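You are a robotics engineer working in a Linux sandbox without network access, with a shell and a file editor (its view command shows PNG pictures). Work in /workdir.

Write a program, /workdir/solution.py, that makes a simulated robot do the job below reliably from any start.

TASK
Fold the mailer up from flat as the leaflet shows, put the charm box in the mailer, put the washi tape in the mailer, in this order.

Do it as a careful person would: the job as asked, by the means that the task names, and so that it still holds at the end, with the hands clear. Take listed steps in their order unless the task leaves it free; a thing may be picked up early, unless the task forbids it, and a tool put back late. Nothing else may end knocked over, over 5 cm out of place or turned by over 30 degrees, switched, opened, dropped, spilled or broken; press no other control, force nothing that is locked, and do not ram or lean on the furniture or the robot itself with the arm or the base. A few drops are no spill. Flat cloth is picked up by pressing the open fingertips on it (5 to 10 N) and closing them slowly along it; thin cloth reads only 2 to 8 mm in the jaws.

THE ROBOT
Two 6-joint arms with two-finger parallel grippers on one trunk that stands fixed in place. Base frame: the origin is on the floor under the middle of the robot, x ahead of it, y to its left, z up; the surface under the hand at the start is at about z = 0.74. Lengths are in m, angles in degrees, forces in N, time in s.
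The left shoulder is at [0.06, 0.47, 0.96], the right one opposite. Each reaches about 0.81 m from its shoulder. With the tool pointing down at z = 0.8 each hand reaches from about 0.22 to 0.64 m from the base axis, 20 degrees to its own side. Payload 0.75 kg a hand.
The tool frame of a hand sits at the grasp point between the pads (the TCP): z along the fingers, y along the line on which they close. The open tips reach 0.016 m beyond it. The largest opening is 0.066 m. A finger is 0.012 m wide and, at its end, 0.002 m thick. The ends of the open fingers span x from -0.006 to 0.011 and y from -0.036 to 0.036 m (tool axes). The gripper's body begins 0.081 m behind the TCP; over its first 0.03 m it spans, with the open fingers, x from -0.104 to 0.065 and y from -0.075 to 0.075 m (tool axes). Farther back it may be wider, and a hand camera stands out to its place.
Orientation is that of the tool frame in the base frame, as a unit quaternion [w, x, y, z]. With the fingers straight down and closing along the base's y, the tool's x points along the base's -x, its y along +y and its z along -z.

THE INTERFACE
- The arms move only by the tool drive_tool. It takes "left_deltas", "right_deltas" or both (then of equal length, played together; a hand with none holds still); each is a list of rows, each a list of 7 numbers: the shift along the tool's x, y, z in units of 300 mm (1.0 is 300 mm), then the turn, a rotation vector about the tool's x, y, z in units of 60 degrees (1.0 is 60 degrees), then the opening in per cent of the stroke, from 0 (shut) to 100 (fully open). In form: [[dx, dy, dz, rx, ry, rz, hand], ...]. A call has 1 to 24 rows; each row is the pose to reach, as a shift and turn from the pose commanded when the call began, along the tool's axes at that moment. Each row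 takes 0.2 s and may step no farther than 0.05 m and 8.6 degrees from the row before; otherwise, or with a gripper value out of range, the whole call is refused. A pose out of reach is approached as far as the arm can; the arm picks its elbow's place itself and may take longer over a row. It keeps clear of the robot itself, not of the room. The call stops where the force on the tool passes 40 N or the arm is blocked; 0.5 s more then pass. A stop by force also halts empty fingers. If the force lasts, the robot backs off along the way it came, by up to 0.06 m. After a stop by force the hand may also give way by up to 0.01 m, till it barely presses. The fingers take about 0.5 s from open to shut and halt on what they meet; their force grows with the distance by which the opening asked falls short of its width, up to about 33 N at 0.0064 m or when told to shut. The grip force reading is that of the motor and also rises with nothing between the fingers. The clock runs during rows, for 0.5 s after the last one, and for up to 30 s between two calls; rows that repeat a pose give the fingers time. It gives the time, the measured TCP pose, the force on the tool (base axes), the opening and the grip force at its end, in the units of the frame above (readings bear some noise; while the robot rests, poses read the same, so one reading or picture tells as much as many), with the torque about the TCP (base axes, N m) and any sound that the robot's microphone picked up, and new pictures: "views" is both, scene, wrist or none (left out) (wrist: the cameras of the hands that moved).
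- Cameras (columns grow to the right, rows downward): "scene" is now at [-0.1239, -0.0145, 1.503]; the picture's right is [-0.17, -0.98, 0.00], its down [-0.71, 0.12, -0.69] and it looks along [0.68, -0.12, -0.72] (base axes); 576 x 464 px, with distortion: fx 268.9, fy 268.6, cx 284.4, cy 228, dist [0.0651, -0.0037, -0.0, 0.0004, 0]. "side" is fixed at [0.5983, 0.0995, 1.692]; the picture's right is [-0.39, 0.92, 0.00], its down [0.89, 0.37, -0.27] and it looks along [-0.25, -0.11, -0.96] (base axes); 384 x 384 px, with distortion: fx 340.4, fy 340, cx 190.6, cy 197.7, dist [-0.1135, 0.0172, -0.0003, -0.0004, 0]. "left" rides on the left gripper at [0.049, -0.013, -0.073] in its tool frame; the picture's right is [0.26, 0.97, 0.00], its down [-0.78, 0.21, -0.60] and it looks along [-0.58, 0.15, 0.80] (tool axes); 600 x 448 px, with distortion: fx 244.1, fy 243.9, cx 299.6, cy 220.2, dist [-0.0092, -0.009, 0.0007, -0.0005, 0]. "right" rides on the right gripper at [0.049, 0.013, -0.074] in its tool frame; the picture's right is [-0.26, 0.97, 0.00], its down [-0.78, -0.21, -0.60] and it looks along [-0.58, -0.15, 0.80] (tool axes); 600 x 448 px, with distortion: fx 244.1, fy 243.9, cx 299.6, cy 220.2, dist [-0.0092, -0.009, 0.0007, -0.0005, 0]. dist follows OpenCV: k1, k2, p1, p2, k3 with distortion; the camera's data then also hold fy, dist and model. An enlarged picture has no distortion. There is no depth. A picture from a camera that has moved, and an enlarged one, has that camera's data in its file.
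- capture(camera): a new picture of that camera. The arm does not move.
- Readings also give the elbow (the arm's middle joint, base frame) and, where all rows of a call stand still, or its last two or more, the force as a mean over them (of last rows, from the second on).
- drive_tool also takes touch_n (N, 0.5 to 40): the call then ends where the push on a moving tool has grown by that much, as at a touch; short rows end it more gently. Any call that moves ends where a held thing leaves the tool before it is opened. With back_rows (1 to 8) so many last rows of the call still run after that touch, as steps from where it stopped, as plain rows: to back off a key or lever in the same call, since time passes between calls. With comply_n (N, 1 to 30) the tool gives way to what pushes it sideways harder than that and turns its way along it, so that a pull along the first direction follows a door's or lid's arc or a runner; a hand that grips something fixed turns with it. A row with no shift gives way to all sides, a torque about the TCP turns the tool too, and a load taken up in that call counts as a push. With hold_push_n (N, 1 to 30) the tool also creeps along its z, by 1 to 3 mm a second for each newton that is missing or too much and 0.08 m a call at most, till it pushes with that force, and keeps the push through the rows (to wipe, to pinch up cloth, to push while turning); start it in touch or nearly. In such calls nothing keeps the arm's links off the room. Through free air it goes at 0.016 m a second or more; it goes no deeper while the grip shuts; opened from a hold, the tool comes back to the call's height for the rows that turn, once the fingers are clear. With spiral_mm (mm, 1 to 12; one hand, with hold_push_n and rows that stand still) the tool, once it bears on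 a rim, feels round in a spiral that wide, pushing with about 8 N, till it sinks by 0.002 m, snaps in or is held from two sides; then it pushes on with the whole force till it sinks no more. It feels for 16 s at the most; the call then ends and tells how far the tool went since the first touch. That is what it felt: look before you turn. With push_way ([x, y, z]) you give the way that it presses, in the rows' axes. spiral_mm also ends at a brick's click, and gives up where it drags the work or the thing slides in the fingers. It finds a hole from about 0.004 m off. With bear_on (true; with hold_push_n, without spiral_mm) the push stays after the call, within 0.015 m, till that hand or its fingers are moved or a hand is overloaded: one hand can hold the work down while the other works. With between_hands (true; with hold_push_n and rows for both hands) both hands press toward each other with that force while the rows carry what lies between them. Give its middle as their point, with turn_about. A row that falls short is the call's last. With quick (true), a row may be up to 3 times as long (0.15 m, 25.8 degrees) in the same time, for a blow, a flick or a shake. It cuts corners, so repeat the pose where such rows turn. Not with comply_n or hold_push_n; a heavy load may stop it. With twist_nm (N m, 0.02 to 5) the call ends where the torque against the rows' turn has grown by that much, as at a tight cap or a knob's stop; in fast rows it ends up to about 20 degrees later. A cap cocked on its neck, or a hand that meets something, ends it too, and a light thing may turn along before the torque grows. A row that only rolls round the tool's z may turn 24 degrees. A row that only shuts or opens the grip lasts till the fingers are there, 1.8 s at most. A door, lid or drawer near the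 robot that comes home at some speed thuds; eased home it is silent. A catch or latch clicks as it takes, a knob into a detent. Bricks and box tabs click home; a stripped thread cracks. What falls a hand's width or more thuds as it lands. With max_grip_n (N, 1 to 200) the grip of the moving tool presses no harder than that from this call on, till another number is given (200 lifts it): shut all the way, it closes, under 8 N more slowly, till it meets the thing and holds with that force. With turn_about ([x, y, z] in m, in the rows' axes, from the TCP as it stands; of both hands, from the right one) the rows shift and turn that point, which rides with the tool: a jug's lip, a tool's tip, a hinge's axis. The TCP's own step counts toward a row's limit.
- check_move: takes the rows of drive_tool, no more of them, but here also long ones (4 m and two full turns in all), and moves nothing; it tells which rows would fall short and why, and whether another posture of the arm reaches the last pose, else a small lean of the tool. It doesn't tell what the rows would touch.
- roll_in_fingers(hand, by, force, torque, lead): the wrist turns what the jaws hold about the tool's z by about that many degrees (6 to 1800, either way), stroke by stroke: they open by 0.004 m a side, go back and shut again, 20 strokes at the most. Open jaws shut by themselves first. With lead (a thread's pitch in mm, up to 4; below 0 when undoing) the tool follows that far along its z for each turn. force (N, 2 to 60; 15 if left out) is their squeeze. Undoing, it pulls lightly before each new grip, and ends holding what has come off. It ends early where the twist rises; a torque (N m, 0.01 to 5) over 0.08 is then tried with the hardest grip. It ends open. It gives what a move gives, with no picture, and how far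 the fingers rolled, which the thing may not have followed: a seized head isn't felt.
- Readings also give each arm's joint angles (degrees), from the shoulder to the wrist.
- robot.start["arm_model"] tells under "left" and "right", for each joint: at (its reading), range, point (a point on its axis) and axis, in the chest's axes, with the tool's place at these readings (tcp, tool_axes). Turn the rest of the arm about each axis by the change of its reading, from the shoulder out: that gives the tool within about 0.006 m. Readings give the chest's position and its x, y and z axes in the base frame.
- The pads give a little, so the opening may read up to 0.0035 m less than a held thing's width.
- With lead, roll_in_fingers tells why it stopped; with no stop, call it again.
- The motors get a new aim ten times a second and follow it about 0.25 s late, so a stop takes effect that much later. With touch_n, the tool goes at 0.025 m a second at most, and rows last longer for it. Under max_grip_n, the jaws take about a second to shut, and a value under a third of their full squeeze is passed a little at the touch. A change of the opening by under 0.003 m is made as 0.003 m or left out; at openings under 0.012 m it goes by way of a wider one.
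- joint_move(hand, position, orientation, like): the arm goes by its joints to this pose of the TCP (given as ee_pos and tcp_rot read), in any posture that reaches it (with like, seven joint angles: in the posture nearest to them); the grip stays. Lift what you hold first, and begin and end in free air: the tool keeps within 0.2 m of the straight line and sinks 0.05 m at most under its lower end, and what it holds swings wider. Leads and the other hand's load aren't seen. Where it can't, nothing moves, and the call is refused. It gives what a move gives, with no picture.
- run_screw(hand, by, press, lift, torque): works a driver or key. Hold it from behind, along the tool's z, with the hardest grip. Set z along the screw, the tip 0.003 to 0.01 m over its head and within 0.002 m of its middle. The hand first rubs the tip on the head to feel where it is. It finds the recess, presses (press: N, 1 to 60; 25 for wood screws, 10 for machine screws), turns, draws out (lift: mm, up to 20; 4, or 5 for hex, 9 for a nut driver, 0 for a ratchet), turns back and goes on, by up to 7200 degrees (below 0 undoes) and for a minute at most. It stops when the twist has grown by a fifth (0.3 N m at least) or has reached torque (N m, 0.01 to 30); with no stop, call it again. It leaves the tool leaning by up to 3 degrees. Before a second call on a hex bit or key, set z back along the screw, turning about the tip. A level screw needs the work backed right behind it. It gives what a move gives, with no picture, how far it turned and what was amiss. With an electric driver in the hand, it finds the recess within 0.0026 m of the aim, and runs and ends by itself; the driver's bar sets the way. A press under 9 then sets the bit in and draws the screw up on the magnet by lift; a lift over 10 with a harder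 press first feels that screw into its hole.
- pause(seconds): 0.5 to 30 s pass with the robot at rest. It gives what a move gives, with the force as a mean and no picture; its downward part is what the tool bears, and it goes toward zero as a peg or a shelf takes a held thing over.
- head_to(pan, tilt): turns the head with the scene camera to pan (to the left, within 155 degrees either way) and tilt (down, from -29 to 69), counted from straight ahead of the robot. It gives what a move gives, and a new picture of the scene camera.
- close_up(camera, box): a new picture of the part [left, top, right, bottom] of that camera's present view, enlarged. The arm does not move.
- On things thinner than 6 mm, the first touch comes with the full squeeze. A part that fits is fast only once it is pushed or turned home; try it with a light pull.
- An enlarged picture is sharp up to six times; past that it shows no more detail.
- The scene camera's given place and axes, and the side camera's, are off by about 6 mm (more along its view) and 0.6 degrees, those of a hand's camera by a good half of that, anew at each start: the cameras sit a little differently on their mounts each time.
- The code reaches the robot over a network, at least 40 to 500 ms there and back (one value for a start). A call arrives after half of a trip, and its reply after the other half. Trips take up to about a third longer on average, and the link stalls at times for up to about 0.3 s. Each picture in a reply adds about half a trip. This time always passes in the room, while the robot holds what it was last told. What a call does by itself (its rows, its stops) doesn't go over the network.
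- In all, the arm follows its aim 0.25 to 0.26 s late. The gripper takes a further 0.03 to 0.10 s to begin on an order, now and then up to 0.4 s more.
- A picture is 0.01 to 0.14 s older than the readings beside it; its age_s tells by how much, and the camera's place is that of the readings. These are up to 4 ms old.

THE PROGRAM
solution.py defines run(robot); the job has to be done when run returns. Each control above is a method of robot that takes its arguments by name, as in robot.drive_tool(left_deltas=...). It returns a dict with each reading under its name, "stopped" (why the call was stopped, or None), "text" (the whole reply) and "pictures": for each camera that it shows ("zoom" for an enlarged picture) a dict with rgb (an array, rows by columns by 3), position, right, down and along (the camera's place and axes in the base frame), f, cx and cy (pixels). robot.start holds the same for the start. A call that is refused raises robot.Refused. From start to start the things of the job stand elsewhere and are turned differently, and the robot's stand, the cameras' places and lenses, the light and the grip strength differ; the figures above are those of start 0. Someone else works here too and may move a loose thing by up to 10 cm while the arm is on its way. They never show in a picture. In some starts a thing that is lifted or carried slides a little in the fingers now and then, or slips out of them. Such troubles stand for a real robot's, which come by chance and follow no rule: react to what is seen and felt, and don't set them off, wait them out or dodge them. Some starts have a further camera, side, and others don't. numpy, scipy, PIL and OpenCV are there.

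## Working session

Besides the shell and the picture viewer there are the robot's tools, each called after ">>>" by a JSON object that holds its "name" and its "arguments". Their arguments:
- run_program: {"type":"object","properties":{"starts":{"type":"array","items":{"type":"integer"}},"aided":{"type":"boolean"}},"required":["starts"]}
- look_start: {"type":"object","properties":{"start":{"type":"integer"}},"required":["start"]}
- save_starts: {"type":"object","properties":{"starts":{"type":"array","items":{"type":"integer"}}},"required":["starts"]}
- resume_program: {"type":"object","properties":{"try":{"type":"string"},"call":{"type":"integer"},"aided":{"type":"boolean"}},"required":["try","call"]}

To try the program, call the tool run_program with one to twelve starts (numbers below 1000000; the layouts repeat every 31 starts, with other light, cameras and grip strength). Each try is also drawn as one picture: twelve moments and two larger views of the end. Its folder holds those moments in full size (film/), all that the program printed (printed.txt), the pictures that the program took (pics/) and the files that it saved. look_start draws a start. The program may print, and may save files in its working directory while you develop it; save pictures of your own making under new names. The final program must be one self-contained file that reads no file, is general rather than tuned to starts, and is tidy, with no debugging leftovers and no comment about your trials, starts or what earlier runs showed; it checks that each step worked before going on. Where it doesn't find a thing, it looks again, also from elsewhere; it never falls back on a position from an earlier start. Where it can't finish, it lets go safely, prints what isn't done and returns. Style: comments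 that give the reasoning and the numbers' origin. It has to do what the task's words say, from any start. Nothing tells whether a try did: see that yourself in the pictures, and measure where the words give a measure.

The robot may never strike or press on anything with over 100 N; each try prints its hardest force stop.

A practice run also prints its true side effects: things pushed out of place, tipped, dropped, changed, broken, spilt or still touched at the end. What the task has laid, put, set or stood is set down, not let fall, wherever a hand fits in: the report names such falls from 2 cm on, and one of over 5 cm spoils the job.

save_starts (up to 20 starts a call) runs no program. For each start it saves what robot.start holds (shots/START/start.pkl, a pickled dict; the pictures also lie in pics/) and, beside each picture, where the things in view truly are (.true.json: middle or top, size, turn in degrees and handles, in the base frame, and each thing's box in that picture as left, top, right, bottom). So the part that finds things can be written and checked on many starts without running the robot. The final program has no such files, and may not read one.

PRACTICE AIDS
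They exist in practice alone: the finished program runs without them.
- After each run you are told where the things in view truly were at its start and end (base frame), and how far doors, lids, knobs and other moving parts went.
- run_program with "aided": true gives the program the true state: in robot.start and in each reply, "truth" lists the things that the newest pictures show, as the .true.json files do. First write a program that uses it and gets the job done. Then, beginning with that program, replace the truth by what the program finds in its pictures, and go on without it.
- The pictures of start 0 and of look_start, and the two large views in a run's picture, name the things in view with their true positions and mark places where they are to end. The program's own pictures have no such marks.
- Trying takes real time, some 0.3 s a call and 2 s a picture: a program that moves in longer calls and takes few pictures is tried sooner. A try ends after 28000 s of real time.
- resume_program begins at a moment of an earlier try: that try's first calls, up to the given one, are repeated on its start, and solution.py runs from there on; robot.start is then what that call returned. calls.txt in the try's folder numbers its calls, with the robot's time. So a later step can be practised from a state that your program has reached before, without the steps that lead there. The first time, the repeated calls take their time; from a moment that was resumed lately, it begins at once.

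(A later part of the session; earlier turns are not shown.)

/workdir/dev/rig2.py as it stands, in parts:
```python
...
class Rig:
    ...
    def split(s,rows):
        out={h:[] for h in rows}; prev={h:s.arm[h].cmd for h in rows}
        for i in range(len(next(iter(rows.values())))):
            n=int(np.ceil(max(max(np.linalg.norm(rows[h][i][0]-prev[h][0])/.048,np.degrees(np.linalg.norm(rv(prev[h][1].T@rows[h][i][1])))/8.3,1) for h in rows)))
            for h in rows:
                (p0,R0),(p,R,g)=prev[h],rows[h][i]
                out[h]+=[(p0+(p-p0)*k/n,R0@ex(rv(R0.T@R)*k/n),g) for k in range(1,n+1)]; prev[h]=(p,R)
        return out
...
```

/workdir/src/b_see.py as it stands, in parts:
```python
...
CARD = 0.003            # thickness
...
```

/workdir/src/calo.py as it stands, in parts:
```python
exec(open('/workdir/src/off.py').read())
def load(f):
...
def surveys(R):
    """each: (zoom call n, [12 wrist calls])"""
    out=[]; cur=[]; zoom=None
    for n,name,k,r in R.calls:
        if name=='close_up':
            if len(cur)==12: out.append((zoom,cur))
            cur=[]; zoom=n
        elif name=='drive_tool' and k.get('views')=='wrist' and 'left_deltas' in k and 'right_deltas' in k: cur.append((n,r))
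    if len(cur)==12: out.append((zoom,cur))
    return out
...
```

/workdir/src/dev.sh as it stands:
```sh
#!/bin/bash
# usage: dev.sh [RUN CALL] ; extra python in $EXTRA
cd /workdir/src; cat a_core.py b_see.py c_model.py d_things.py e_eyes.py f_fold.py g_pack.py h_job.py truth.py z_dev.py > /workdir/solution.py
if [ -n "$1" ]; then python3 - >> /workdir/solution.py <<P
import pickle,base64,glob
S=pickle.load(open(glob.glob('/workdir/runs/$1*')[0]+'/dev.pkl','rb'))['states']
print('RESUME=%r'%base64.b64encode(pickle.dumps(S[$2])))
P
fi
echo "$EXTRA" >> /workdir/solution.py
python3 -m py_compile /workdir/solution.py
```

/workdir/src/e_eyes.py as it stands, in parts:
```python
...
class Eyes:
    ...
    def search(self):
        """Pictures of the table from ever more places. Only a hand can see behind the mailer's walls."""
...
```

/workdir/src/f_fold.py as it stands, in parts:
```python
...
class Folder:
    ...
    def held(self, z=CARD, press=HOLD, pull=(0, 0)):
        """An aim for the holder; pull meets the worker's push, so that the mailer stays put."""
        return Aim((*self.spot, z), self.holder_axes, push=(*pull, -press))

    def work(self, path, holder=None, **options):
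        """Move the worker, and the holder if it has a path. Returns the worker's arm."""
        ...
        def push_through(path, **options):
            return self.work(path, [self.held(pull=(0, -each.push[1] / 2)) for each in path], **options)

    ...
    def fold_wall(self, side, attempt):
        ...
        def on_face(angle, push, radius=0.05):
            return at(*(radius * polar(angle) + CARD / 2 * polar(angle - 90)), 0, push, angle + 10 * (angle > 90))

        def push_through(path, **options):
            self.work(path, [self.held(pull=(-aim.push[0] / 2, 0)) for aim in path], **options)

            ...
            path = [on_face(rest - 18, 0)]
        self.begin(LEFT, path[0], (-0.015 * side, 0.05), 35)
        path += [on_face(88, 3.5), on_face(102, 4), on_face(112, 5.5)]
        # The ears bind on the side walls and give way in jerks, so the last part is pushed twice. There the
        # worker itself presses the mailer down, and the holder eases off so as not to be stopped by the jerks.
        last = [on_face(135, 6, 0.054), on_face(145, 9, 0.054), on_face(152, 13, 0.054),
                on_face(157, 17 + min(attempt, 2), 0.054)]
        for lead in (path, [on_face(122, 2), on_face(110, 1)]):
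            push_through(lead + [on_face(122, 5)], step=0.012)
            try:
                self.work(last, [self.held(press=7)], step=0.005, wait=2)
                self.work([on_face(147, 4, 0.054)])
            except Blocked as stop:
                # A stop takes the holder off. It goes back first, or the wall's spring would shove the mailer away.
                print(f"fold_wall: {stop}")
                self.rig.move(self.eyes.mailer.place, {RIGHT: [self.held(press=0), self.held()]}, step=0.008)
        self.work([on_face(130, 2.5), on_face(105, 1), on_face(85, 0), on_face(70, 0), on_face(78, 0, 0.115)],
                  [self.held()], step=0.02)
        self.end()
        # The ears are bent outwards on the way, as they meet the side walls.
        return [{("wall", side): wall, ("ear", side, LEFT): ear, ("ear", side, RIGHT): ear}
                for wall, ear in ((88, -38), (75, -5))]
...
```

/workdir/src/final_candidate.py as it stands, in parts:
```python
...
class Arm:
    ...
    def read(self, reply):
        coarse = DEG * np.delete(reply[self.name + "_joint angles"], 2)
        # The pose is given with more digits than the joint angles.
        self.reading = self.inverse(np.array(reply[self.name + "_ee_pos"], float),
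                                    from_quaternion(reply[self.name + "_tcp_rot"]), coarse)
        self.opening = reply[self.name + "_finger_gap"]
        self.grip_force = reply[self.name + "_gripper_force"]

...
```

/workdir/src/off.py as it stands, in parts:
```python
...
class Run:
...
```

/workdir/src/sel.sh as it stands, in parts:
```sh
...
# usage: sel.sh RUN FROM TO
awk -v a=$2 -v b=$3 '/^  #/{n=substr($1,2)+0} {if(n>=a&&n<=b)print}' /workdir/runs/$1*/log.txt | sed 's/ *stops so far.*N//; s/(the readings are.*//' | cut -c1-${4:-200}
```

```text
truly, parts that move: mailer right front ear turns from 90 (shut) to 0 (open) degrees: 0 at the start, -76.6 to 172 on the way, 89.6 at the end; mailer right inner wall turns from 90 (shut) to 0 (open) degrees: 0 at the start, 0 to 110.5 on the way, 99.2 at the end; mailer right wall top turns from 90 (shut) to 0 (open) degrees: 0 at the start, 0 to 99.3 on the way, 80 at the end; mailer right outer wall turns from 90 (shut) to 0 (open) degrees: 0 at the start, -1.9 to 90.4 on the way, 89.6 at the end; mailer back wall turns from 90 (shut) to 0 (open) degrees: 0 at the start, -0.1 to 161.2 on the way, 90.6 at the end; mailer front wall turns from 90 (shut) to 0 (open) degrees: 0 at the start, 0 to 160.8 on the way, 89.3 at the end; mailer right back ear turns from 90 (shut) to 0 (open) degrees: 0 at the start, -78.1 to 172 on the way, 89.6 at the end; mailer left back ear turns from 90 (shut) to 0 (open) degrees: 0 at the start, -78.1 to 172 on the way, 89.6 at the end
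The mailer is folded, and the charm box and the washi tape are in it.

start 652099: the program ran to its end; ended at 712 s after 316 calls; force stops 1, the hardest at 40 N; side effects: none; picture: runs/088_start652099/film.png
truly, at the start (base frame, m): mailer middle [0.472, -0.123, 0.741], turned -85.0 degrees; charm box middle [0.513, 0.286, 0.753], turned 176.0 degrees; mailer inside top [0.476, -0.122, 0.743], turned -85.0 degrees; washi tape middle [0.453, -0.456, 0.75], turned -133.0 degrees; mailer left front ear middle [0.365, 0.004, 0.741], turned to 0.0 degrees (shut 90.0, open 0.0); mailer left wall top middle [0.458, 0.052, 0.741], turned to 0.0 degrees (shut 90.0, open 0.0); mailer left inner wall middle [0.455, 0.086, 0.741], turned to 0.0 degrees (shut 90.0, open 0.0); mailer left outer wall middle [0.461, 0.017, 0.741], turned to 0.0 degrees (shut 90.0, open 0.0); mailer front wall middle [0.374, -0.131, 0.741], turned to 0.0 degrees (shut 90.0, open 0.0); mailer left back ear middle [0.557, 0.019, 0.741], turned to 0.0 degrees (shut 90.0, open 0.0); mailer right front ear middle [0.386, -0.265, 0.741], turned to 0.0 degrees (shut 90.0, open 0.0); mailer right outer wall middle [0.483, -0.262, 0.741], turned to 0.0 degrees (shut 90.0, open 0.0); mailer back wall middle [0.57, -0.115, 0.741], turned to 0.0 degrees (shut 90.0, open 0.0); mailer right wall top middle [0.486, -0.297, 0.741], turned to 0.0 degrees (shut 90.0, open 0.0); mailer right inner wall middle [0.488, -0.331, 0.741], turned to 0.0 degrees (shut 90.0, open 0.0); mailer right back ear middle [0.579, -0.249, 0.741], turned to 0.0 degrees (shut 90.0, open 0.0)
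truly, at the end (base frame, m): mailer middle [0.462, 0.004, 0.741], turned -96.0 degrees; charm box middle [0.468, 0.034, 0.756], turned 174.0 degrees; mailer inside top [0.466, 0.003, 0.743], turned -96.0 degrees; washi tape middle [0.458, -0.036, 0.753], turned -103.0 degrees; mailer right wall top middle [0.45, -0.101, 0.805], turned to 80.1 degrees (shut 90.0, open 0.0); mailer left wall top middle [0.474, 0.108, 0.805], turned to 80.2 degrees (shut 90.0, open 0.0); mailer left front ear middle [0.438, 0.112, 0.772], turned to 89.6 degrees (shut 90.0, open 0.0); mailer right outer wall middle [0.45, -0.104, 0.773], turned to 89.6 degrees (shut 90.0, open 0.0); mailer right front ear middle [0.414, -0.097, 0.772], turned to 89.6 degrees (shut 90.0, open 0.0); mailer right inner wall middle [0.451, -0.097, 0.775], turned to 99.1 degrees (shut 90.0, open 0.0); mailer left outer wall middle [0.474, 0.111, 0.773], turned to 89.6 degrees (shut 90.0, open 0.0); mailer left inner wall middle [0.473, 0.104, 0.775], turned to 99.1 degrees (shut 90.0, open 0.0); mailer right back ear middle [0.487, -0.105, 0.772], turned to 89.6 degrees (shut 90.0, open 0.0); mailer left back ear middle [0.511, 0.104, 0.772], turned to 89.6 degrees (shut 90.0, open 0.0); mailer front wall middle [0.396, 0.011, 0.773], turned to 90.3 degrees (shut 90.0, open 0.0); mailer back wall middle [0.529, -0.004, 0.773], turned to 89.2 degrees (shut 90.0, open 0.0)
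truly, parts that move: mailer left front ear turns from 90 (shut) to 0 (open) degrees: 0 at the start, -78.3 to 172 on the way, 89.6 at the end; mailer left wall top turns from 90 (shut) to 0 (open) degrees: 0 at the start, -0.2 to 99.3 on the way, 80.2 at the end; mailer left inner wall turns from 90 (shut) to 0 (open) degrees: 0 at the start, 0 to 110.2 on the way, 99.1 at the end; mailer left outer wall turns from 90 (shut) to 0 (open) degrees: 0 at the start, -2.5 to 90.4 on the way, 89.6 at the end; mailer front wall turns from 90 (shut) to 0 (open) degrees: 0 at the start, -0.1 to 161.3 on the way, 90.3 at the end; mailer left back ear turns from 90 (shut) to 0 (open) degrees: 0 at the start, -77.4 to 172 on the way, 89.6 at the end; mailer right front ear turns from 90 (shut) to 0 (open) degrees: 0 at the start, -75.9 to 172 on the way, 89.6 at the end; mailer right outer wall turns from 90 (shut) to 0 (open) degrees: 0 at the start, 0 to 90.4 on the way, 89.6 at the end
fold_wall: stopped in row 8 (right hand): the force on the tool passed its limit at 40 N (the readings are from after the stop); the commanded pose is now the measured one
The mailer is folded, and the charm box and the washi tape are in it.

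start 24680: the program ran to its end; ended at 752 s after 341 calls; force stops 1, the hardest at 40 N; side effects: none; picture: runs/088_start24680/film.png
truly, at the start (base frame, m): mailer middle [0.459, -0.025, 0.741], turned -95.0 degrees; charm box middle [0.36, 0.286, 0.753], turned 15.0 degrees; mailer inside top [0.463, -0.025, 0.743], turned -95.0 degrees; washi tape middle [0.398, -0.37, 0.75], turned -54.0 degrees; mailer left front ear middle [0.374, 0.118, 0.741], turned to 0.0 degrees (shut 90.0, open 0.0); mailer left outer wall middle [0.47, 0.115, 0.741], turned to 0.0 degrees (shut 90.0, open 0.0); mailer front wall middle [0.361, -0.016, 0.741], turned to 0.0 degrees (shut 90.0, open 0.0); mailer left wall top middle [0.473, 0.149, 0.741], turned to 0.0 degrees (shut 90.0, open 0.0); mailer left inner wall middle [0.476, 0.184, 0.741], turned to 0.0 degrees (shut 90.0, open 0.0); mailer right inner wall middle [0.441, -0.233, 0.741], turned to 0.0 degrees (shut 90.0, open 0.0); mailer right wall top middle [0.444, -0.199, 0.741], turned to 0.0 degrees (shut 90.0, open 0.0); mailer right outer wall middle [0.447, -0.164, 0.741], turned to 0.0 degrees (shut 90.0, open 0.0); mailer right front ear middle [0.351, -0.151, 0.741], turned to 0.0 degrees (shut 90.0, open 0.0); mailer right back ear middle [0.544, -0.167, 0.741], turned to 0.0 degrees (shut 90.0, open 0.0); sequin pot middle [0.53, -0.38, 0.759], turned -90.0 degrees; mailer left back ear middle [0.566, 0.101, 0.741], turned to 0.0 degrees (shut 90.0, open 0.0)
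truly, at the end (base frame, m): mailer middle [0.459, 0.004, 0.741], turned -96.0 degrees; charm box middle [0.461, 0.036, 0.756], turned 84.0 degrees; mailer inside top [0.463, 0.004, 0.743], turned -96.0 degrees; washi tape middle [0.456, -0.038, 0.753], turned -14.0 degrees; mailer right wall top middle [0.447, -0.1, 0.805], turned to 80.5 degrees (shut 90.0, open 0.0); mailer left wall top middle [0.47, 0.109, 0.805], turned to 80.3 degrees (shut 90.0, open 0.0); mailer right outer wall middle [0.447, -0.104, 0.773], turned to 89.6 degrees (shut 90.0, open 0.0); mailer right front ear middle [0.411, -0.096, 0.771], turned to 89.6 degrees (shut 90.0, open 0.0); mailer left front ear middle [0.434, 0.113, 0.771], turned to 89.6 degrees (shut 90.0, open 0.0); mailer right inner wall middle [0.447, -0.097, 0.775], turned to 98.7 degrees (shut 90.0, open 0.0); mailer left outer wall middle [0.471, 0.112, 0.773], turned to 89.6 degrees (shut 90.0, open 0.0); mailer right back ear middle [0.484, -0.104, 0.772], turned to 89.6 degrees (shut 90.0, open 0.0); mailer left inner wall middle [0.47, 0.105, 0.775], turned to 98.9 degrees (shut 90.0, open 0.0); mailer left back ear middle [0.507, 0.105, 0.772], turned to 89.6 degrees (shut 90.0, open 0.0); sequin pot middle [0.53, -0.38, 0.759], turned -90.0 degrees; mailer front wall middle [0.393, 0.012, 0.773], turned to 90.6 degrees (shut 90.0, open 0.0)
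truly, parts that move: mailer left front ear turns from 90 (shut) to 0 (open) degrees: 0 at the start, -78.7 to 172 on the way, 89.6 at the end; mailer left outer wall turns from 90 (shut) to 0 (open) degrees: 0 at the start, -2.6 to 90.3 on the way, 89.6 at the end; mailer front wall turns from 90 (shut) to 0 (open) degrees: 0 at the start, 0 to 161.4 on the way, 90.6 at the end; mailer left wall top turns from 90 (shut) to 0 (open) degrees: 0 at the start, 0 to 99 on the way, 80.3 at the end; mailer left inner wall turns from 90 (shut) to 0 (open) degrees: 0 at the start, -0.2 to 110.6 on the way, 98.9 at the end; mailer right inner wall turns from 90 (shut) to 0 (open) degrees: 0 at the start, -0.1 to 110.6 on the way, 98.7 at the end; mailer right wall top turns from 90 (shut) to 0 (open) degrees: 0 at the start, 0 to 99.2 on the way, 80.5 at the end; mailer right outer wall turns from 90 (shut) to 0 (open) degrees: 0 at the start, -0.1 to 90.3 on the way, 89.6 at the end
fold_wall: stopped in row 8 (right hand): the force on the tool passed its limit at 40 N (the readings are from after the stop); the commanded pose is now the measured one
The mailer is folded, and the charm box and the washi tape are in it.

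start 871313: the program ran to its end; ended at 702 s after 314 calls; force stops 1, the hardest at 40 N; side effects: none; picture: runs/088_start871313/film.png
truly, at the start (base frame, m): mailer middle [0.473, -0.011, 0.741], turned 101.0 degrees; charm box middle [0.457, 0.327, 0.753], turned 65.0 degrees; mailer inside top [0.469, -0.012, 0.743], turned 101.0 degrees; washi tape middle [0.423, -0.332, 0.75], turned -56.0 degrees; mailer left back ear middle [0.403, -0.162, 0.741], turned to 0.0 degrees (shut 90.0, open 0.0); mailer left outer wall middle [0.499, -0.148, 0.741], turned to 0.0 degrees (shut 90.0, open 0.0); mailer left wall top middle [0.506, -0.182, 0.741], turned to 0.0 degrees (shut 90.0, open 0.0); mailer left inner wall middle [0.512, -0.216, 0.741], turned to 0.0 degrees (shut 90.0, open 0.0); mailer right back ear middle [0.352, 0.103, 0.741], turned to 0.0 degrees (shut 90.0, open 0.0); mailer back wall middle [0.376, -0.03, 0.741], turned to 0.0 degrees (shut 90.0, open 0.0); mailer right outer wall middle [0.446, 0.127, 0.741], turned to 0.0 degrees (shut 90.0, open 0.0); mailer right wall top middle [0.439, 0.161, 0.741], turned to 0.0 degrees (shut 90.0, open 0.0); mailer right inner wall middle [0.433, 0.195, 0.741], turned to 0.0 degrees (shut 90.0, open 0.0); mailer left front ear middle [0.593, -0.125, 0.741], turned to 0.0 degrees (shut 90.0, open 0.0); sequin pot middle [0.58, -0.33, 0.759], turned -90.0 degrees; mailer right front ear middle [0.542, 0.14, 0.741], turned to 0.0 degrees (shut 90.0, open 0.0)
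truly, at the end (base frame, m): mailer middle [0.462, 0.022, 0.741], turned 84.0 degrees; charm box middle [0.463, 0.048, 0.756], turned 83.0 degrees; mailer inside top [0.458, 0.023, 0.743], turned 84.0 degrees; washi tape middle [0.457, -0.017, 0.753], turned -28.0 degrees; mailer right wall top middle [0.473, 0.127, 0.805], turned to 80.1 degrees (shut 90.0, open 0.0); mailer left wall top middle [0.45, -0.082, 0.805], turned to 80.4 degrees (shut 90.0, open 0.0); mailer right back ear middle [0.437, 0.131, 0.772], turned to 89.6 degrees (shut 90.0, open 0.0); mailer right outer wall middle [0.474, 0.13, 0.773], turned to 89.6 degrees (shut 90.0, open 0.0); mailer right inner wall middle [0.473, 0.123, 0.775], turned to 99.2 degrees (shut 90.0, open 0.0); mailer left outer wall middle [0.45, -0.086, 0.773], turned to 89.6 degrees (shut 90.0, open 0.0); mailer left back ear middle [0.414, -0.078, 0.772], turned to 89.6 degrees (shut 90.0, open 0.0); mailer left inner wall middle [0.451, -0.078, 0.775], turned to 98.8 degrees (shut 90.0, open 0.0); mailer right front ear middle [0.51, 0.123, 0.772], turned to 89.6 degrees (shut 90.0, open 0.0); mailer left front ear middle [0.487, -0.086, 0.772], turned to 89.6 degrees (shut 90.0, open 0.0); sequin pot middle [0.58, -0.33, 0.759], turned -90.0 degrees; mailer back wall middle [0.396, 0.03, 0.773], turned to 90.3 degrees (shut 90.0, open 0.0)
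truly, parts that move: mailer left back ear turns from 90 (shut) to 0 (open) degrees: 0 at the start, -69.9 to 172 on the way, 89.6 at the end; mailer left outer wall turns from 90 (shut) to 0 (open) degrees: 0 at the start, -0.1 to 90 on the way, 89.6 at the end; mailer left wall top turns from 90 (shut) to 0 (open) degrees: 0 at the start, 0 to 98.9 on the way, 80.4 at the end; mailer left inner wall turns from 90 (shut) to 0 (open) degrees: 0 at the start, -0.1 to 108.7 on the way, 98.8 at the end; mailer right back ear turns from 90 (shut) to 0 (open) degrees: 0 at the start, -69.9 to 172 on the way, 89.6 at the end; mailer back wall turns from 90 (shut) to 0 (open) degrees: 0 at the start, -0.1 to 159.5 on the way, 90.3 at the end; mailer right outer wall turns from 90 (shut) to 0 (open) degrees: 0 at the start, -2.3 to 90.4 on the way, 89.6 at the end; mailer right wall top turns from 90 (shut) to 0 (open) degrees: 0 at the start, 0 to 98.9 on the way, 80.1 at the end
fold_wall: stopped in row 8 (right hand): the force on the tool passed its limit at 40 N (the readings are from after the stop); the commanded pose is now the measured one
The mailer is folded, and the charm box and the washi tape are in it.

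start 310000: the program ran to its end; ended at 698 s after 323 calls; force stops 0; side effects: none; picture: runs/088_start310000/film.png
truly, at the start (base frame, m): mailer middle [0.406, 0.003, 0.741], turned -105.0 degrees; charm box middle [0.522, 0.284, 0.753], turned 86.0 degrees; mailer inside top [0.41, 0.002, 0.743], turned -105.0 degrees; washi tape middle [0.509, -0.24, 0.75], turned 11.0 degrees; mailer right wall top middle [0.36, -0.165, 0.741], turned to 0.0 degrees (shut 90.0, open 0.0); mailer right inner wall middle [0.351, -0.198, 0.741], turned to 0.0 degrees (shut 90.0, open 0.0); mailer right outer wall middle [0.369, -0.132, 0.741], turned to 0.0 degrees (shut 90.0, open 0.0); mailer left front ear middle [0.348, 0.159, 0.741], turned to 0.0 degrees (shut 90.0, open 0.0); mailer right back ear middle [0.464, -0.152, 0.741], turned to 0.0 degrees (shut 90.0, open 0.0); mailer left wall top middle [0.452, 0.172, 0.741], turned to 0.0 degrees (shut 90.0, open 0.0); mailer left outer wall middle [0.443, 0.138, 0.741], turned to 0.0 degrees (shut 90.0, open 0.0); mailer left inner wall middle [0.461, 0.205, 0.741], turned to 0.0 degrees (shut 90.0, open 0.0); mailer right front ear middle [0.277, -0.101, 0.741], turned to 0.0 degrees (shut 90.0, open 0.0); mailer front wall middle [0.312, 0.029, 0.741], turned to 0.0 degrees (shut 90.0, open 0.0); mailer left back ear middle [0.535, 0.108, 0.741], turned to 0.0 degrees (shut 90.0, open 0.0); mailer back wall middle [0.501, -0.023, 0.741], turned to 0.0 degrees (shut 90.0, open 0.0)
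truly, at the end (base frame, m): mailer middle [0.465, 0.005, 0.741], turned -97.0 degrees; charm box middle [0.466, 0.031, 0.756], turned 83.0 degrees; mailer inside top [0.469, 0.005, 0.743], turned -97.0 degrees; washi tape middle [0.46, -0.034, 0.753], turned 49.0 degrees; mailer right wall top middle [0.452, -0.099, 0.805], turned to 80.4 degrees (shut 90.0, open 0.0); mailer left wall top middle [0.477, 0.11, 0.805], turned to 80.5 degrees (shut 90.0, open 0.0); mailer right outer wall middle [0.452, -0.103, 0.773], turned to 89.6 degrees (shut 90.0, open 0.0); mailer right front ear middle [0.416, -0.095, 0.771], turned to 89.6 degrees (shut 90.0, open 0.0); mailer right inner wall middle [0.453, -0.096, 0.775], turned to 98.9 degrees (shut 90.0, open 0.0); mailer left front ear middle [0.441, 0.114, 0.771], turned to 89.6 degrees (shut 90.0, open 0.0); mailer right back ear middle [0.489, -0.104, 0.772], turned to 89.6 degrees (shut 90.0, open 0.0); mailer left outer wall middle [0.478, 0.113, 0.773], turned to 89.6 degrees (shut 90.0, open 0.0); mailer left inner wall middle [0.477, 0.106, 0.775], turned to 98.7 degrees (shut 90.0, open 0.0); mailer left back ear middle [0.514, 0.105, 0.772], turned to 89.6 degrees (shut 90.0, open 0.0); sequin pot middle [0.58, -0.28, 0.759], turned -90.0 degrees; mailer front wall middle [0.399, 0.013, 0.773], turned to 90.5 degrees (shut 90.0, open 0.0)
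truly, parts that move: mailer right wall top turns from 90 (shut) to 0 (open) degrees: 0 at the start, 0 to 99.4 on the way, 80.4 at the end; mailer right inner wall turns from 90 (shut) to 0 (open) degrees: 0 at the start, -0.1 to 110 on the way, 98.9 at the end; mailer right outer wall turns from 90 (shut) to 0 (open) degrees: 0 at the start, -0.1 to 90.4 on the way, 89.6 at the end; mailer left front ear turns from 90 (shut) to 0 (open) degrees: 0 at the start, -78 to 172 on the way, 89.6 at the end; mailer right back ear turns from 90 (shut) to 0 (open) degrees: 0 at the start, -75.8 to 172 on the way, 89.6 at the end; mailer left wall top turns from 90 (shut) to 0 (open) degrees: 0 at the start, 0 to 98 on the way, 80.5 at the end; mailer left outer wall turns from 90 (shut) to 0 (open) degrees: 0 at the start, -1.2 to 90 on the way, 89.6 at the end; mailer left inner wall turns from 90 (shut) to 0 (open) degrees: 0 at the start, -0.1 to 110.4 on the way, 98.7 at the end
The mailer is folded, and the charm box and the washi tape are in it.

start 713002: the program ran to its end; ended at 644 s after 289 calls; force stops 1, the hardest at 40 N; side effects: none; picture: runs/088_start713002/film.png
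truly, at the start (base frame, m): mailer middle [0.482, -0.019, 0.741], turned -91.0 degrees; charm box middle [0.616, 0.357, 0.753], turned 58.0 degrees; mailer inside top [0.486, -0.019, 0.743], turned -91.0 degrees; washi tape middle [0.471, -0.331, 0.75], turned 118.0 degrees; mailer left front ear middle [0.389, 0.119, 0.741], turned to 0.0 degrees (shut 90.0, open 0.0); mailer left wall top middle [0.487, 0.156, 0.741], turned to 0.0 degrees (shut 90.0, open 0.0); mailer left inner wall middle [0.488, 0.19, 0.741], turned to 0.0 degrees (shut 90.0, open 0.0); mailer left outer wall middle [0.486, 0.121, 0.741], turned to 0.0 degrees (shut 90.0, open 0.0); mailer front wall middle [0.384, -0.016, 0.741], turned to 0.0 degrees (shut 90.0, open 0.0); mailer left back ear middle [0.583, 0.114, 0.741], turned to 0.0 degrees (shut 90.0, open 0.0); mailer right front ear middle [0.382, -0.151, 0.741], turned to 0.0 degrees (shut 90.0, open 0.0); mailer right outer wall middle [0.479, -0.159, 0.741], turned to 0.0 degrees (shut 90.0, open 0.0); mailer right wall top middle [0.478, -0.193, 0.741], turned to 0.0 degrees (shut 90.0, open 0.0); mailer right inner wall middle [0.477, -0.228, 0.741], turned to 0.0 degrees (shut 90.0, open 0.0); mailer back wall middle [0.581, -0.021, 0.741], turned to 0.0 degrees (shut 90.0, open 0.0); mailer right back ear middle [0.576, -0.156, 0.741], turned to 0.0 degrees (shut 90.0, open 0.0)
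truly, at the end (base frame, m): mailer middle [0.466, 0.011, 0.741], turned -97.0 degrees; charm box middle [0.47, 0.039, 0.756], turned 82.0 degrees; mailer inside top [0.47, 0.011, 0.743], turned -97.0 degrees; washi tape middle [0.461, -0.028, 0.753], turned 164.0 degrees; mailer right wall top middle [0.453, -0.093, 0.805], turned to 80.0 degrees (shut 90.0, open 0.0); mailer left wall top middle [0.479, 0.116, 0.805], turned to 80.1 degrees (shut 90.0, open 0.0); mailer left front ear middle [0.443, 0.12, 0.772], turned to 89.6 degrees (shut 90.0, open 0.0); mailer right outer wall middle [0.453, -0.097, 0.773], turned to 89.6 degrees (shut 90.0, open 0.0); mailer right front ear middle [0.417, -0.089, 0.772], turned to 89.6 degrees (shut 90.0, open 0.0); mailer left outer wall middle [0.479, 0.119, 0.773], turned to 89.6 degrees (shut 90.0, open 0.0); mailer right inner wall middle [0.454, -0.09, 0.775], turned to 99.2 degrees (shut 90.0, open 0.0); mailer left inner wall middle [0.478, 0.112, 0.775], turned to 99.2 degrees (shut 90.0, open 0.0); mailer right back ear middle [0.49, -0.098, 0.772], turned to 89.6 degrees (shut 90.0, open 0.0); mailer left back ear middle [0.516, 0.111, 0.772], turned to 89.6 degrees (shut 90.0, open 0.0); sequin pot middle [0.58, -0.33, 0.759], turned -90.0 degrees; mailer front wall middle [0.4, 0.019, 0.773], turned to 90.3 degrees (shut 90.0, open 0.0)
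truly, parts that move: mailer left front ear turns from 90 (shut) to 0 (open) degrees: 0 at the start, -77.4 to 172 on the way, 89.6 at the end; mailer left wall top turns from 90 (shut) to 0 (open) degrees: 0 at the start, 0 to 98.8 on the way, 80.1 at the end; mailer left inner wall turns from 90 (shut) to 0 (open) degrees: 0 at the start, -0.1 to 111.2 on the way, 99.2 at the end; mailer left outer wall turns from 90 (shut) to 0 (open) degrees: 0 at the start, -2.3 to 90.1 on the way, 89.6 at the end; mailer front wall turns from 90 (shut) to 0 (open) degrees: 0 at the start, -0.1 to 161.1 on the way, 90.3 at the end; mailer left back ear turns from 90 (shut) to 0 (open) degrees: 0 at the start, -76.2 to 172 on the way, 89.6 at the end; mailer right front ear turns from 90 (shut) to 0 (open) degrees: 0 at the start, -77.4 to 172 on the way, 89.6 at the end; mailer right outer wall turns from 90 (shut) to 0 (open) degrees: 0 at the start, -0.1 to 90.4 on the way, 89.6 at the end
fold_wall: stopped in row 3 (right hand): the force on the tool passed its limit at 40 N (the readings are from after the stop); the commanded pose is now the measured one
The mailer is folded, and the charm box and the washi tape are in it.

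start 62003: the program ran to its end; ended at 729 s after 304 calls; force stops 0; side effects: none; picture: runs/088_start62003/film.png
truly, at the start (base frame, m): mailer middle [0.448, -0.043, 0.741], turned -94.0 degrees; charm box middle [0.388, 0.324, 0.753], turned 138.0 degrees; mailer inside top [0.452, -0.043, 0.743], turned -94.0 degrees; washi tape middle [0.384, -0.335, 0.75], turned -81.0 degrees; mailer left front ear middle [0.362, 0.098, 0.741], turned to 0.0 degrees (shut 90.0, open 0.0); mailer left outer wall middle [0.459, 0.096, 0.741], turned to 0.0 degrees (shut 90.0, open 0.0); mailer front wall middle [0.351, -0.036, 0.741], turned to 0.0 degrees (shut 90.0, open 0.0); mailer left wall top middle [0.461, 0.131, 0.741], turned to 0.0 degrees (shut 90.0, open 0.0); mailer left inner wall middle [0.464, 0.165, 0.741], turned to 0.0 degrees (shut 90.0, open 0.0); mailer right front ear middle [0.342, -0.171, 0.741], turned to 0.0 degrees (shut 90.0, open 0.0); mailer right outer wall middle [0.438, -0.183, 0.741], turned to 0.0 degrees (shut 90.0, open 0.0); mailer left back ear middle [0.555, 0.084, 0.741], turned to 0.0 degrees (shut 90.0, open 0.0); mailer right wall top middle [0.436, -0.218, 0.741], turned to 0.0 degrees (shut 90.0, open 0.0); mailer right inner wall middle [0.433, -0.252, 0.741], turned to 0.0 degrees (shut 90.0, open 0.0); mailer back wall middle [0.546, -0.05, 0.741], turned to 0.0 degrees (shut 90.0, open 0.0); mailer right back ear middle [0.535, -0.185, 0.741], turned to 0.0 degrees (shut 90.0, open 0.0)
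truly, at the end (base frame, m): mailer middle [0.458, 0.001, 0.741], turned -99.0 degrees; charm box middle [0.464, 0.028, 0.756], turned 171.0 degrees; mailer inside top [0.462, 0.0, 0.743], turned -99.0 degrees; washi tape middle [0.453, -0.042, 0.753], turned -48.0 degrees; mailer right wall top middle [0.442, -0.103, 0.805], turned to 80.5 degrees (shut 90.0, open 0.0); mailer left wall top middle [0.474, 0.105, 0.805], turned to 80.3 degrees (shut 90.0, open 0.0); mailer left front ear middle [0.438, 0.11, 0.772], turned to 89.6 degrees (shut 90.0, open 0.0); mailer right outer wall middle [0.442, -0.106, 0.773], turned to 89.6 degrees (shut 90.0, open 0.0); mailer right inner wall middle [0.443, -0.099, 0.775], turned to 98.8 degrees (shut 90.0, open 0.0); mailer left outer wall middle [0.474, 0.108, 0.773], turned to 89.6 degrees (shut 90.0, open 0.0); mailer left inner wall middle [0.473, 0.101, 0.775], turned to 99.0 degrees (shut 90.0, open 0.0); mailer right back ear middle [0.479, -0.109, 0.772], turned to 89.6 degrees (shut 90.0, open 0.0); sequin pot middle [0.53, -0.33, 0.759], turned -90.0 degrees; mailer left back ear middle [0.51, 0.099, 0.772], turned to 89.6 degrees (shut 90.0, open 0.0); mailer front wall middle [0.392, 0.011, 0.773], turned to 90.3 degrees (shut 90.0, open 0.0); mailer back wall middle [0.524, -0.009, 0.773], turned to 89.3 degrees (shut 90.0, open 0.0)
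truly, parts that move: mailer left front ear turns from 90 (shut) to 0 (open) degrees: 0 at the start, -77.6 to 172 on the way, 89.6 at the end; mailer left outer wall turns from 90 (shut) to 0 (open) degrees: 0 at the start, -1 to 90.3 on the way, 89.6 at the end; mailer front wall turns from 90 (shut) to 0 (open) degrees: 0 at the start, -0.1 to 161.1 on the way, 90.3 at the end; mailer left wall top turns from 90 (shut) to 0 (open) degrees: 0 at the start, 0 to 98.3 on the way, 80.3 at the end; mailer left inner wall turns from 90 (shut) to 0 (open) degrees: 0 at the start, -0.1 to 109.9 on the way, 99 at the end; mailer right front ear turns from 90 (shut) to 0 (open) degrees: 0 at the start, -77.6 to 172 on the way, 89.6 at the end; mailer right outer wall turns from 90 (shut) to 0 (open) degrees: 0 at the start, -0.1 to 90.4 on the way, 89.6 at the end; mailer left back ear turns from 90 (shut) to 0 (open) degrees: 0 at the start, -75.8 to 172 on the way, 89.6 at the end
The mailer is folded, and the charm box and the washi tape are in it.

start 930005: the program ran to its end; ended at 720 s after 348 calls; force stops 1, the hardest at 40 N; side effects: none; picture: runs/088_start930005/film.png
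truly, at the start (base frame, m): mailer middle [0.423, 0.023, 0.741], turned -113.0 degrees; charm box middle [0.454, 0.321, 0.753], turned -153.0 degrees; mailer inside top [0.427, 0.022, 0.743], turned -113.0 degrees; washi tape middle [0.354, -0.337, 0.75], turned -90.0 degrees; mailer right outer wall middle [0.368, -0.105, 0.741], turned to 0.0 degrees (shut 90.0, open 0.0); mailer right wall top middle [0.354, -0.137, 0.741], turned to 0.0 degrees (shut 90.0, open 0.0); mailer right inner wall middle [0.34, -0.169, 0.741], turned to 0.0 degrees (shut 90.0, open 0.0); mailer right front ear middle [0.281, -0.062, 0.741], turned to 0.0 degrees (shut 90.0, open 0.0); mailer right back ear middle [0.459, -0.139, 0.741], turned to 0.0 degrees (shut 90.0, open 0.0); mailer left front ear middle [0.388, 0.186, 0.741], turned to 0.0 degrees (shut 90.0, open 0.0); mailer front wall middle [0.333, 0.062, 0.741], turned to 0.0 degrees (shut 90.0, open 0.0); mailer left outer wall middle [0.479, 0.152, 0.741], turned to 0.0 degrees (shut 90.0, open 0.0); mailer left wall top middle [0.492, 0.184, 0.741], turned to 0.0 degrees (shut 90.0, open 0.0); mailer back wall middle [0.513, -0.015, 0.741], turned to 0.0 degrees (shut 90.0, open 0.0); mailer left inner wall middle [0.506, 0.216, 0.741], turned to 0.0 degrees (shut 90.0, open 0.0); mailer left back ear middle [0.565, 0.109, 0.741], turned to 0.0 degrees (shut 90.0, open 0.0)
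truly, at the end (base frame, m): mailer middle [0.463, 0.01, 0.741], turned -97.0 degrees; charm box middle [0.465, 0.045, 0.756], turned -97.0 degrees; mailer inside top [0.467, 0.01, 0.743], turned -97.0 degrees; washi tape middle [0.455, -0.022, 0.753], turned -45.0 degrees; mailer right wall top middle [0.449, -0.094, 0.805], turned to 80.3 degrees (shut 90.0, open 0.0); mailer left wall top middle [0.476, 0.115, 0.805], turned to 80.4 degrees (shut 90.0, open 0.0); mailer left front ear middle [0.44, 0.119, 0.772], turned to 89.6 degrees (shut 90.0, open 0.0); mailer right outer wall middle [0.449, -0.097, 0.773], turned to 89.6 degrees (shut 90.0, open 0.0); mailer right front ear middle [0.413, -0.089, 0.772], turned to 89.6 degrees (shut 90.0, open 0.0); mailer right inner wall middle [0.45, -0.09, 0.775], turned to 98.9 degrees (shut 90.0, open 0.0); mailer left outer wall middle [0.476, 0.118, 0.773], turned to 89.6 degrees (shut 90.0, open 0.0); mailer left inner wall middle [0.475, 0.111, 0.775], turned to 98.8 degrees (shut 90.0, open 0.0); mailer right back ear middle [0.486, -0.099, 0.772], turned to 89.6 degrees (shut 90.0, open 0.0); mailer left back ear middle [0.513, 0.11, 0.772], turned to 89.6 degrees (shut 90.0, open 0.0); sequin pot middle [0.58, -0.33, 0.759], turned -90.0 degrees; mailer front wall middle [0.397, 0.019, 0.773], turned to 90.3 degrees (shut 90.0, open 0.0)
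truly, parts that move: mailer right outer wall turns from 90 (shut) to 0 (open) degrees: 0 at the start, -0.1 to 90.4 on the way, 89.6 at the end; mailer right wall top turns from 90 (shut) to 0 (open) degrees: 0 at the start, 0 to 99.5 on the way, 80.3 at the end; mailer right inner wall turns from 90 (shut) to 0 (open) degrees: 0 at the start, 0 to 108.9 on the way, 98.9 at the end; mailer right front ear turns from 90 (shut) to 0 (open) degrees: 0 at the start, -78.8 to 172 on the way, 89.6 at the end; mailer right back ear turns from 90 (shut) to 0 (open) degrees: 0 at the start, -76.2 to 172 on the way, 89.6 at the end; mailer left front ear turns from 90 (shut) to 0 (open) degrees: 0 at the start, -78.8 to 172 on the way, 89.6 at the end; mailer front wall turns from 90 (shut) to 0 (open) degrees: 0 at the start, -0.1 to 161.8 on the way, 90.3 at the end; mailer left outer wall turns from 90 (shut) to 0 (open) degrees: 0 at the start, -3.5 to 90 on the way, 89.6 at the end
fold_wall: stopped in row 7 (right hand): the force on the tool passed its limit at 40 N (the readings are from after the stop); the commanded pose is now the measured one
The mailer is folded, and the charm box and the washi tape are in it.

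start 186006: the program ran to its end; ended at 803 s after 318 calls; force stops 0; side effects: none; picture: runs/088_start186006/film.png
truly, at the start (base frame, m): mailer middle [0.413, 0.034, 0.741], turned -118.0 degrees; charm box middle [0.317, 0.338, 0.753], turned 29.0 degrees; mailer inside top [0.416, 0.032, 0.743], turned -118.0 degrees; washi tape middle [0.318, -0.324, 0.75], turned 140.0 degrees; mailer right outer wall middle [0.346, -0.089, 0.741], turned to 0.0 degrees (shut 90.0, open 0.0); mailer right wall top middle [0.33, -0.12, 0.741], turned to 0.0 degrees (shut 90.0, open 0.0); mailer right inner wall middle [0.314, -0.15, 0.741], turned to 0.0 degrees (shut 90.0, open 0.0); mailer front wall middle [0.326, 0.081, 0.741], turned to 0.0 degrees (shut 90.0, open 0.0); mailer left front ear middle [0.391, 0.199, 0.741], turned to 0.0 degrees (shut 90.0, open 0.0); mailer right front ear middle [0.264, -0.039, 0.741], turned to 0.0 degrees (shut 90.0, open 0.0); mailer right back ear middle [0.434, -0.13, 0.741], turned to 0.0 degrees (shut 90.0, open 0.0); mailer left outer wall middle [0.479, 0.158, 0.741], turned to 0.0 degrees (shut 90.0, open 0.0); mailer left wall top middle [0.495, 0.188, 0.741], turned to 0.0 degrees (shut 90.0, open 0.0); mailer back wall middle [0.499, -0.012, 0.741], turned to 0.0 degrees (shut 90.0, open 0.0); mailer left inner wall middle [0.512, 0.218, 0.741], turned to 0.0 degrees (shut 90.0, open 0.0); mailer left back ear middle [0.562, 0.107, 0.741], turned to 0.0 degrees (shut 90.0, open 0.0)
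truly, at the end (base frame, m): mailer middle [0.466, -0.004, 0.741], turned -97.0 degrees; charm box middle [0.467, 0.025, 0.756], turned 83.0 degrees; mailer inside top [0.47, -0.005, 0.743], turned -97.0 degrees; washi tape middle [0.463, -0.047, 0.753], turned 172.0 degrees; mailer right wall top middle [0.454, -0.109, 0.805], turned to 80.5 degrees (shut 90.0, open 0.0); mailer left wall top middle [0.479, 0.1, 0.805], turned to 80.2 degrees (shut 90.0, open 0.0); mailer right outer wall middle [0.453, -0.112, 0.773], turned to 89.6 degrees (shut 90.0, open 0.0); mailer right front ear middle [0.417, -0.104, 0.772], turned to 89.6 degrees (shut 90.0, open 0.0); sequin pot middle [0.53, -0.28, 0.759], turned -90.0 degrees; mailer right inner wall middle [0.454, -0.105, 0.775], turned to 98.8 degrees (shut 90.0, open 0.0); mailer left front ear middle [0.443, 0.105, 0.772], turned to 89.6 degrees (shut 90.0, open 0.0); mailer right back ear middle [0.49, -0.113, 0.772], turned to 89.6 degrees (shut 90.0, open 0.0); mailer left outer wall middle [0.479, 0.103, 0.773], turned to 89.6 degrees (shut 90.0, open 0.0); mailer left inner wall middle [0.478, 0.096, 0.775], turned to 99.1 degrees (shut 90.0, open 0.0); mailer left back ear middle [0.515, 0.096, 0.772], turned to 89.6 degrees (shut 90.0, open 0.0); mailer front wall middle [0.4, 0.004, 0.773], turned to 90.2 degrees (shut 90.0, open 0.0)
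truly, parts that move: mailer right outer wall turns from 90 (shut) to 0 (open) degrees: 0 at the start, -0.1 to 90.4 on the way, 89.6 at the end; mailer right wall top turns from 90 (shut) to 0 (open) degrees: 0 at the start, 0 to 99.3 on the way, 80.5 at the end; mailer right inner wall turns from 90 (shut) to 0 (open) degrees: 0 at the start, 0 to 108.5 on the way, 98.8 at the end; mailer front wall turns from 90 (shut) to 0 (open) degrees: 0 at the start, -0.1 to 161 on the way, 90.2 at the end; mailer left front ear turns from 90 (shut) to 0 (open) degrees: 0 at the start, -77.1 to 172 on the way, 89.6 at the end; mailer right front ear turns from 90 (shut) to 0 (open) degrees: 0 at the start, -77.1 to 172 on the way, 89.6 at the end; mailer right back ear turns from 90 (shut) to 0 (open) degrees: 0 at the start, -76.5 to 172 on the way, 89.6 at the end; mailer left outer wall turns from 90 (shut) to 0 (open) degrees: 0 at the start, -3.5 to 90.1 on the way, 89.6 at the end
The mailer is folded, and the charm box and the washi tape are in it.

start 372007: the program ran to its end; ended at 692 s after 335 calls; force stops 1, the hardest at 40 N; side effects: none; picture: runs/088_start372007/film.png
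truly, at the start (base frame, m): mailer middle [0.391, 0.027, 0.741], turned -96.0 degrees; charm box middle [0.479, 0.331, 0.753], turned -153.0 degrees; mailer inside top [0.394, 0.026, 0.743], turned -96.0 degrees; washi tape middle [0.432, -0.339, 0.75], turned -108.0 degrees; mailer right wall top middle [0.372, -0.147, 0.741], turned to 0.0 degrees (shut 90.0, open 0.0); mailer right outer wall middle [0.376, -0.113, 0.741], turned to 0.0 degrees (shut 90.0, open 0.0); mailer right inner wall middle [0.368, -0.181, 0.741], turned to 0.0 degrees (shut 90.0, open 0.0); mailer right front ear middle [0.28, -0.097, 0.741], turned to 0.0 degrees (shut 90.0, open 0.0); mailer left front ear middle [0.309, 0.171, 0.741], turned to 0.0 degrees (shut 90.0, open 0.0); mailer right back ear middle [0.472, -0.118, 0.741], turned to 0.0 degrees (shut 90.0, open 0.0); mailer left outer wall middle [0.405, 0.166, 0.741], turned to 0.0 degrees (shut 90.0, open 0.0); mailer left wall top middle [0.409, 0.2, 0.741], turned to 0.0 degrees (shut 90.0, open 0.0); mailer front wall middle [0.293, 0.037, 0.741], turned to 0.0 degrees (shut 90.0, open 0.0); mailer left inner wall middle [0.413, 0.235, 0.741], turned to 0.0 degrees (shut 90.0, open 0.0); mailer back wall middle [0.488, 0.016, 0.741], turned to 0.0 degrees (shut 90.0, open 0.0); sequin pot middle [0.53, -0.28, 0.759], turned -90.0 degrees
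truly, at the end (base frame, m): mailer middle [0.472, 0.004, 0.741], turned -98.0 degrees; charm box middle [0.476, 0.034, 0.756], turned -98.0 degrees; mailer inside top [0.476, 0.003, 0.743], turned -98.0 degrees; washi tape middle [0.464, -0.035, 0.753], turned -90.0 degrees; mailer right wall top middle [0.457, -0.1, 0.805], turned to 80.8 degrees (shut 90.0, open 0.0); mailer left wall top middle [0.487, 0.108, 0.805], turned to 80.4 degrees (shut 90.0, open 0.0); mailer left front ear middle [0.451, 0.113, 0.772], turned to 89.6 degrees (shut 90.0, open 0.0); sequin pot middle [0.53, -0.28, 0.759], turned -90.0 degrees; mailer right outer wall middle [0.456, -0.104, 0.773], turned to 89.6 degrees (shut 90.0, open 0.0); mailer right front ear middle [0.421, -0.095, 0.772], turned to 89.6 degrees (shut 90.0, open 0.0); mailer right inner wall middle [0.457, -0.097, 0.775], turned to 98.5 degrees (shut 90.0, open 0.0); mailer left outer wall middle [0.488, 0.111, 0.773], turned to 89.6 degrees (shut 90.0, open 0.0); mailer left inner wall middle [0.487, 0.104, 0.775], turned to 98.9 degrees (shut 90.0, open 0.0); mailer right back ear middle [0.493, -0.106, 0.772], turned to 89.6 degrees (shut 90.0, open 0.0); mailer left back ear middle [0.524, 0.102, 0.772], turned to 89.6 degrees (shut 90.0, open 0.0); mailer front wall middle [0.406, 0.013, 0.773], turned to 90.4 degrees (shut 90.0, open 0.0)
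truly, parts that move: mailer right wall top turns from 90 (shut) to 0 (open) degrees: 0 at the start, 0 to 99.4 on the way, 80.8 at the end; mailer right outer wall turns from 90 (shut) to 0 (open) degrees: 0 at the start, 0 to 90.4 on the way, 89.6 at the end; mailer right inner wall turns from 90 (shut) to 0 (open) degrees: 0 at the start, -0.1 to 109.5 on the way, 98.5 at the end; mailer right front ear turns from 90 (shut) to 0 (open) degrees: 0 at the start, -77.1 to 172 on the way, 89.6 at the end; mailer left front ear turns from 90 (shut) to 0 (open) degrees: 0 at the start, -77.1 to 172 on the way, 89.6 at the end; mailer right back ear turns from 90 (shut) to 0 (open) degrees: 0 at the start, -69.6 to 172 on the way, 89.6 at the end; mailer left outer wall turns from 90 (shut) to 0 (open) degrees: 0 at the start, -1.2 to 90.4 on the way, 89.6 at the end; mailer left wall top turns from 90 (shut) to 0 (open) degrees: 0 at the start, 0 to 98.8 on the way, 80.4 at the end
fold_wall: stopped in row 6 (right hand): the force on the tool passed its limit at 40 N (the readings are from after the stop); the commanded pose is now the measured one
The mailer is folded, and the charm box and the washi tape are in it.
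```

```bash
cd /workdir/src; cat > /tmp/t3.py <<'P'
exec(open('/workdir/src/off.py').read())
for name in '075_start2803 075_start3114 075_start3427 075_start3739 084_start500001 084_start500190 084_start500225 084_start600022 084_start600026 084_start600051 084_start600053 084_start600067'.split():
    R=Run(name); log=open(R.dir+'/log.txt',errors='ignore').read().split('\n')
    calls={n:(k,r) for n,nm,k,r in R.calls}
    on=None; line=[]
    for l in log:
        if l[:1].isalpha(): on=l.split()[1] if l.startswith('fold_wall') else None
        m=re.match(r'  #(\d+) t=\d+ (\d+)r L.*R\(([-\d ]+)\) e\(([-\d ]+)\)',l)
        if on and m:
            k,r=calls[int(m[1])]
            rows=k.get('left_deltas')
            if rows and len(rows)>6 and rows[-1]==rows[-2]==rows[-3]:
                line.append(f"{on}{np.round(r['right_force']).astype(int).tolist()}e({m[4]}){'STOP'+re.search(r'row (\d+)',r['stopped'])[1] if r['stopped'] else ''}".replace(', ',' '))
    print(name[9:],*line)
P
python3 /tmp/t3.py
```

```text
2803 [1,[-2 -2 13]e(-0 3 2) [1,[-1 0 12]e(-1 4 2) [-1,[-2 0 20]e(1 1 2) [-1,[0 -1 12]e(4 1 2) [-1,[2 0 10]e(4 1 2)
3114 [1,[-3 -3 10]e(-2 2 0) [1,[-4 -3 13]e(-2 2 0) [-1,[1 2 3]e(2 2 1)STOP7 [-1,[2 2 5]e(-0 -4 1) [-1,[-2 -2 19]e(-1 -1 0) [-1,[2 2 0]e(2 2 4)STOP6 [-1,[4 4 13]e(1 -2 0)
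3427 [1,[-4 -2 12]e(-1 2 1) [1,[-3 -4 12]e(-1 3 1) [-1,[-4 -4 21]e(-1 2 0) [-1,[-1 -2 12]e(3 1 1) [-1,[-1 -2 10]e(3 1 1)
3739 [1,[-2 -3 19]e(1 -0 1) [1,[-5 -6 13]e(-1 2 1) [1,[-4 -3 12]e(-1 2 1) [-1,[-1 -2 11]e(3 1 0) [-1,[0 0 8]e(3 1 0)
500001 [1,[-4 -4 13]e(-0 3 0) [1,[-1 -2 11]e(0 4 0) [-1,[-2 -3 12]e(2 -0 1) [-1,[0 -1 11]e(3 1 1)
500190 [1,[-2 -2 10]e(-0 3 1) [1,[-2 -3 11]e(-0 4 1) [-1,[-1 -2 12]e(3 1 1) [-1,[-3 -4 11]e(3 1 1)
500225 [1,[-2 -2 14]e(-1 2 1) [1,[-1 -3 12]e(-1 3 1) [-1,[-2 -2 12]e(2 1 1) [-1,[-2 -3 11]e(2 1 1)
600022 [1,[-4 -3 13]e(-1 4 2) [1,[-2 -3 13]e(-2 5 2) [-1,[0 -1 9]e(3 -0 1) [-1,[-2 -3 10]e(3 -0 1)
600026 [1,[-2 -1 20]e(0 2 1) [1,[-3 -2 12]e(-1 4 1) [1,[-2 -2 12]e(-1 4 1) [-1,[-3 -2 12]e(2 1 1) [-1,[-4 -5 12]e(2 1 1)
600051 [1,[-3 -3 20]e(0 1 2) [1,[-3 -2 14]e(-1 3 2) [1,[-4 -5 15]e(-1 3 2) [-1,[-2 -1 20]e(1 1 2) [-1,[0 -1 12]e(4 2 2) [-1,[1 1 9]e(4 2 2)
600053 [1,[-4 -2 20]e(0 3 2) [1,[-2 -2 13]e(-0 4 2) [1,[2 5 15]e(-1 3 2) [-1,[1 0 9]e(3 1 2) [-1,[-5 -6 13]e(3 1 2)
600067 [1,[-4 -3 20]e(1 -0 1) [1,[-2 -4 14]e(-0 2 1) [1,[-1 -2 10]e(-0 3 1) [-1,[0 0 0]e(2 4 4)STOP8 [-1,[0 1 12]e(3 -2 1) [-1,[-1 -2 11]e(2 0 1) [-1,[-1 -3 11]e(2 0 1)
```

```bash
cd /workdir/src; cp f_fold.py /tmp/f_fold_v3.py; python3 - <<'P'
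s=open('f_fold.py').read()
old=s[s.index('            push_through(lead + [on_face(122, 5)], step=0.012)'):s.index('            except Blocked as stop:\n                # A stop takes')]
new='''            push_through(lead + [on_face(122, 5)], step=0.012)
            try:
                self.work(last, [self.held(CARD + 0.005, 0)], step=0.005, wait=2)
                self.work([on_face(152, 11, 0.054), on_face(147, 4, 0.054)], [self.held(press=0), self.held(press=7)],
                          step=0.005)
'''
open('f_fold.py','w').write(s.replace(old,new))
P
EXTRA='STOP_AFTER=lambda n,a: n=="tuck_ear"' ./dev.sh
```

```text
(no output)
```

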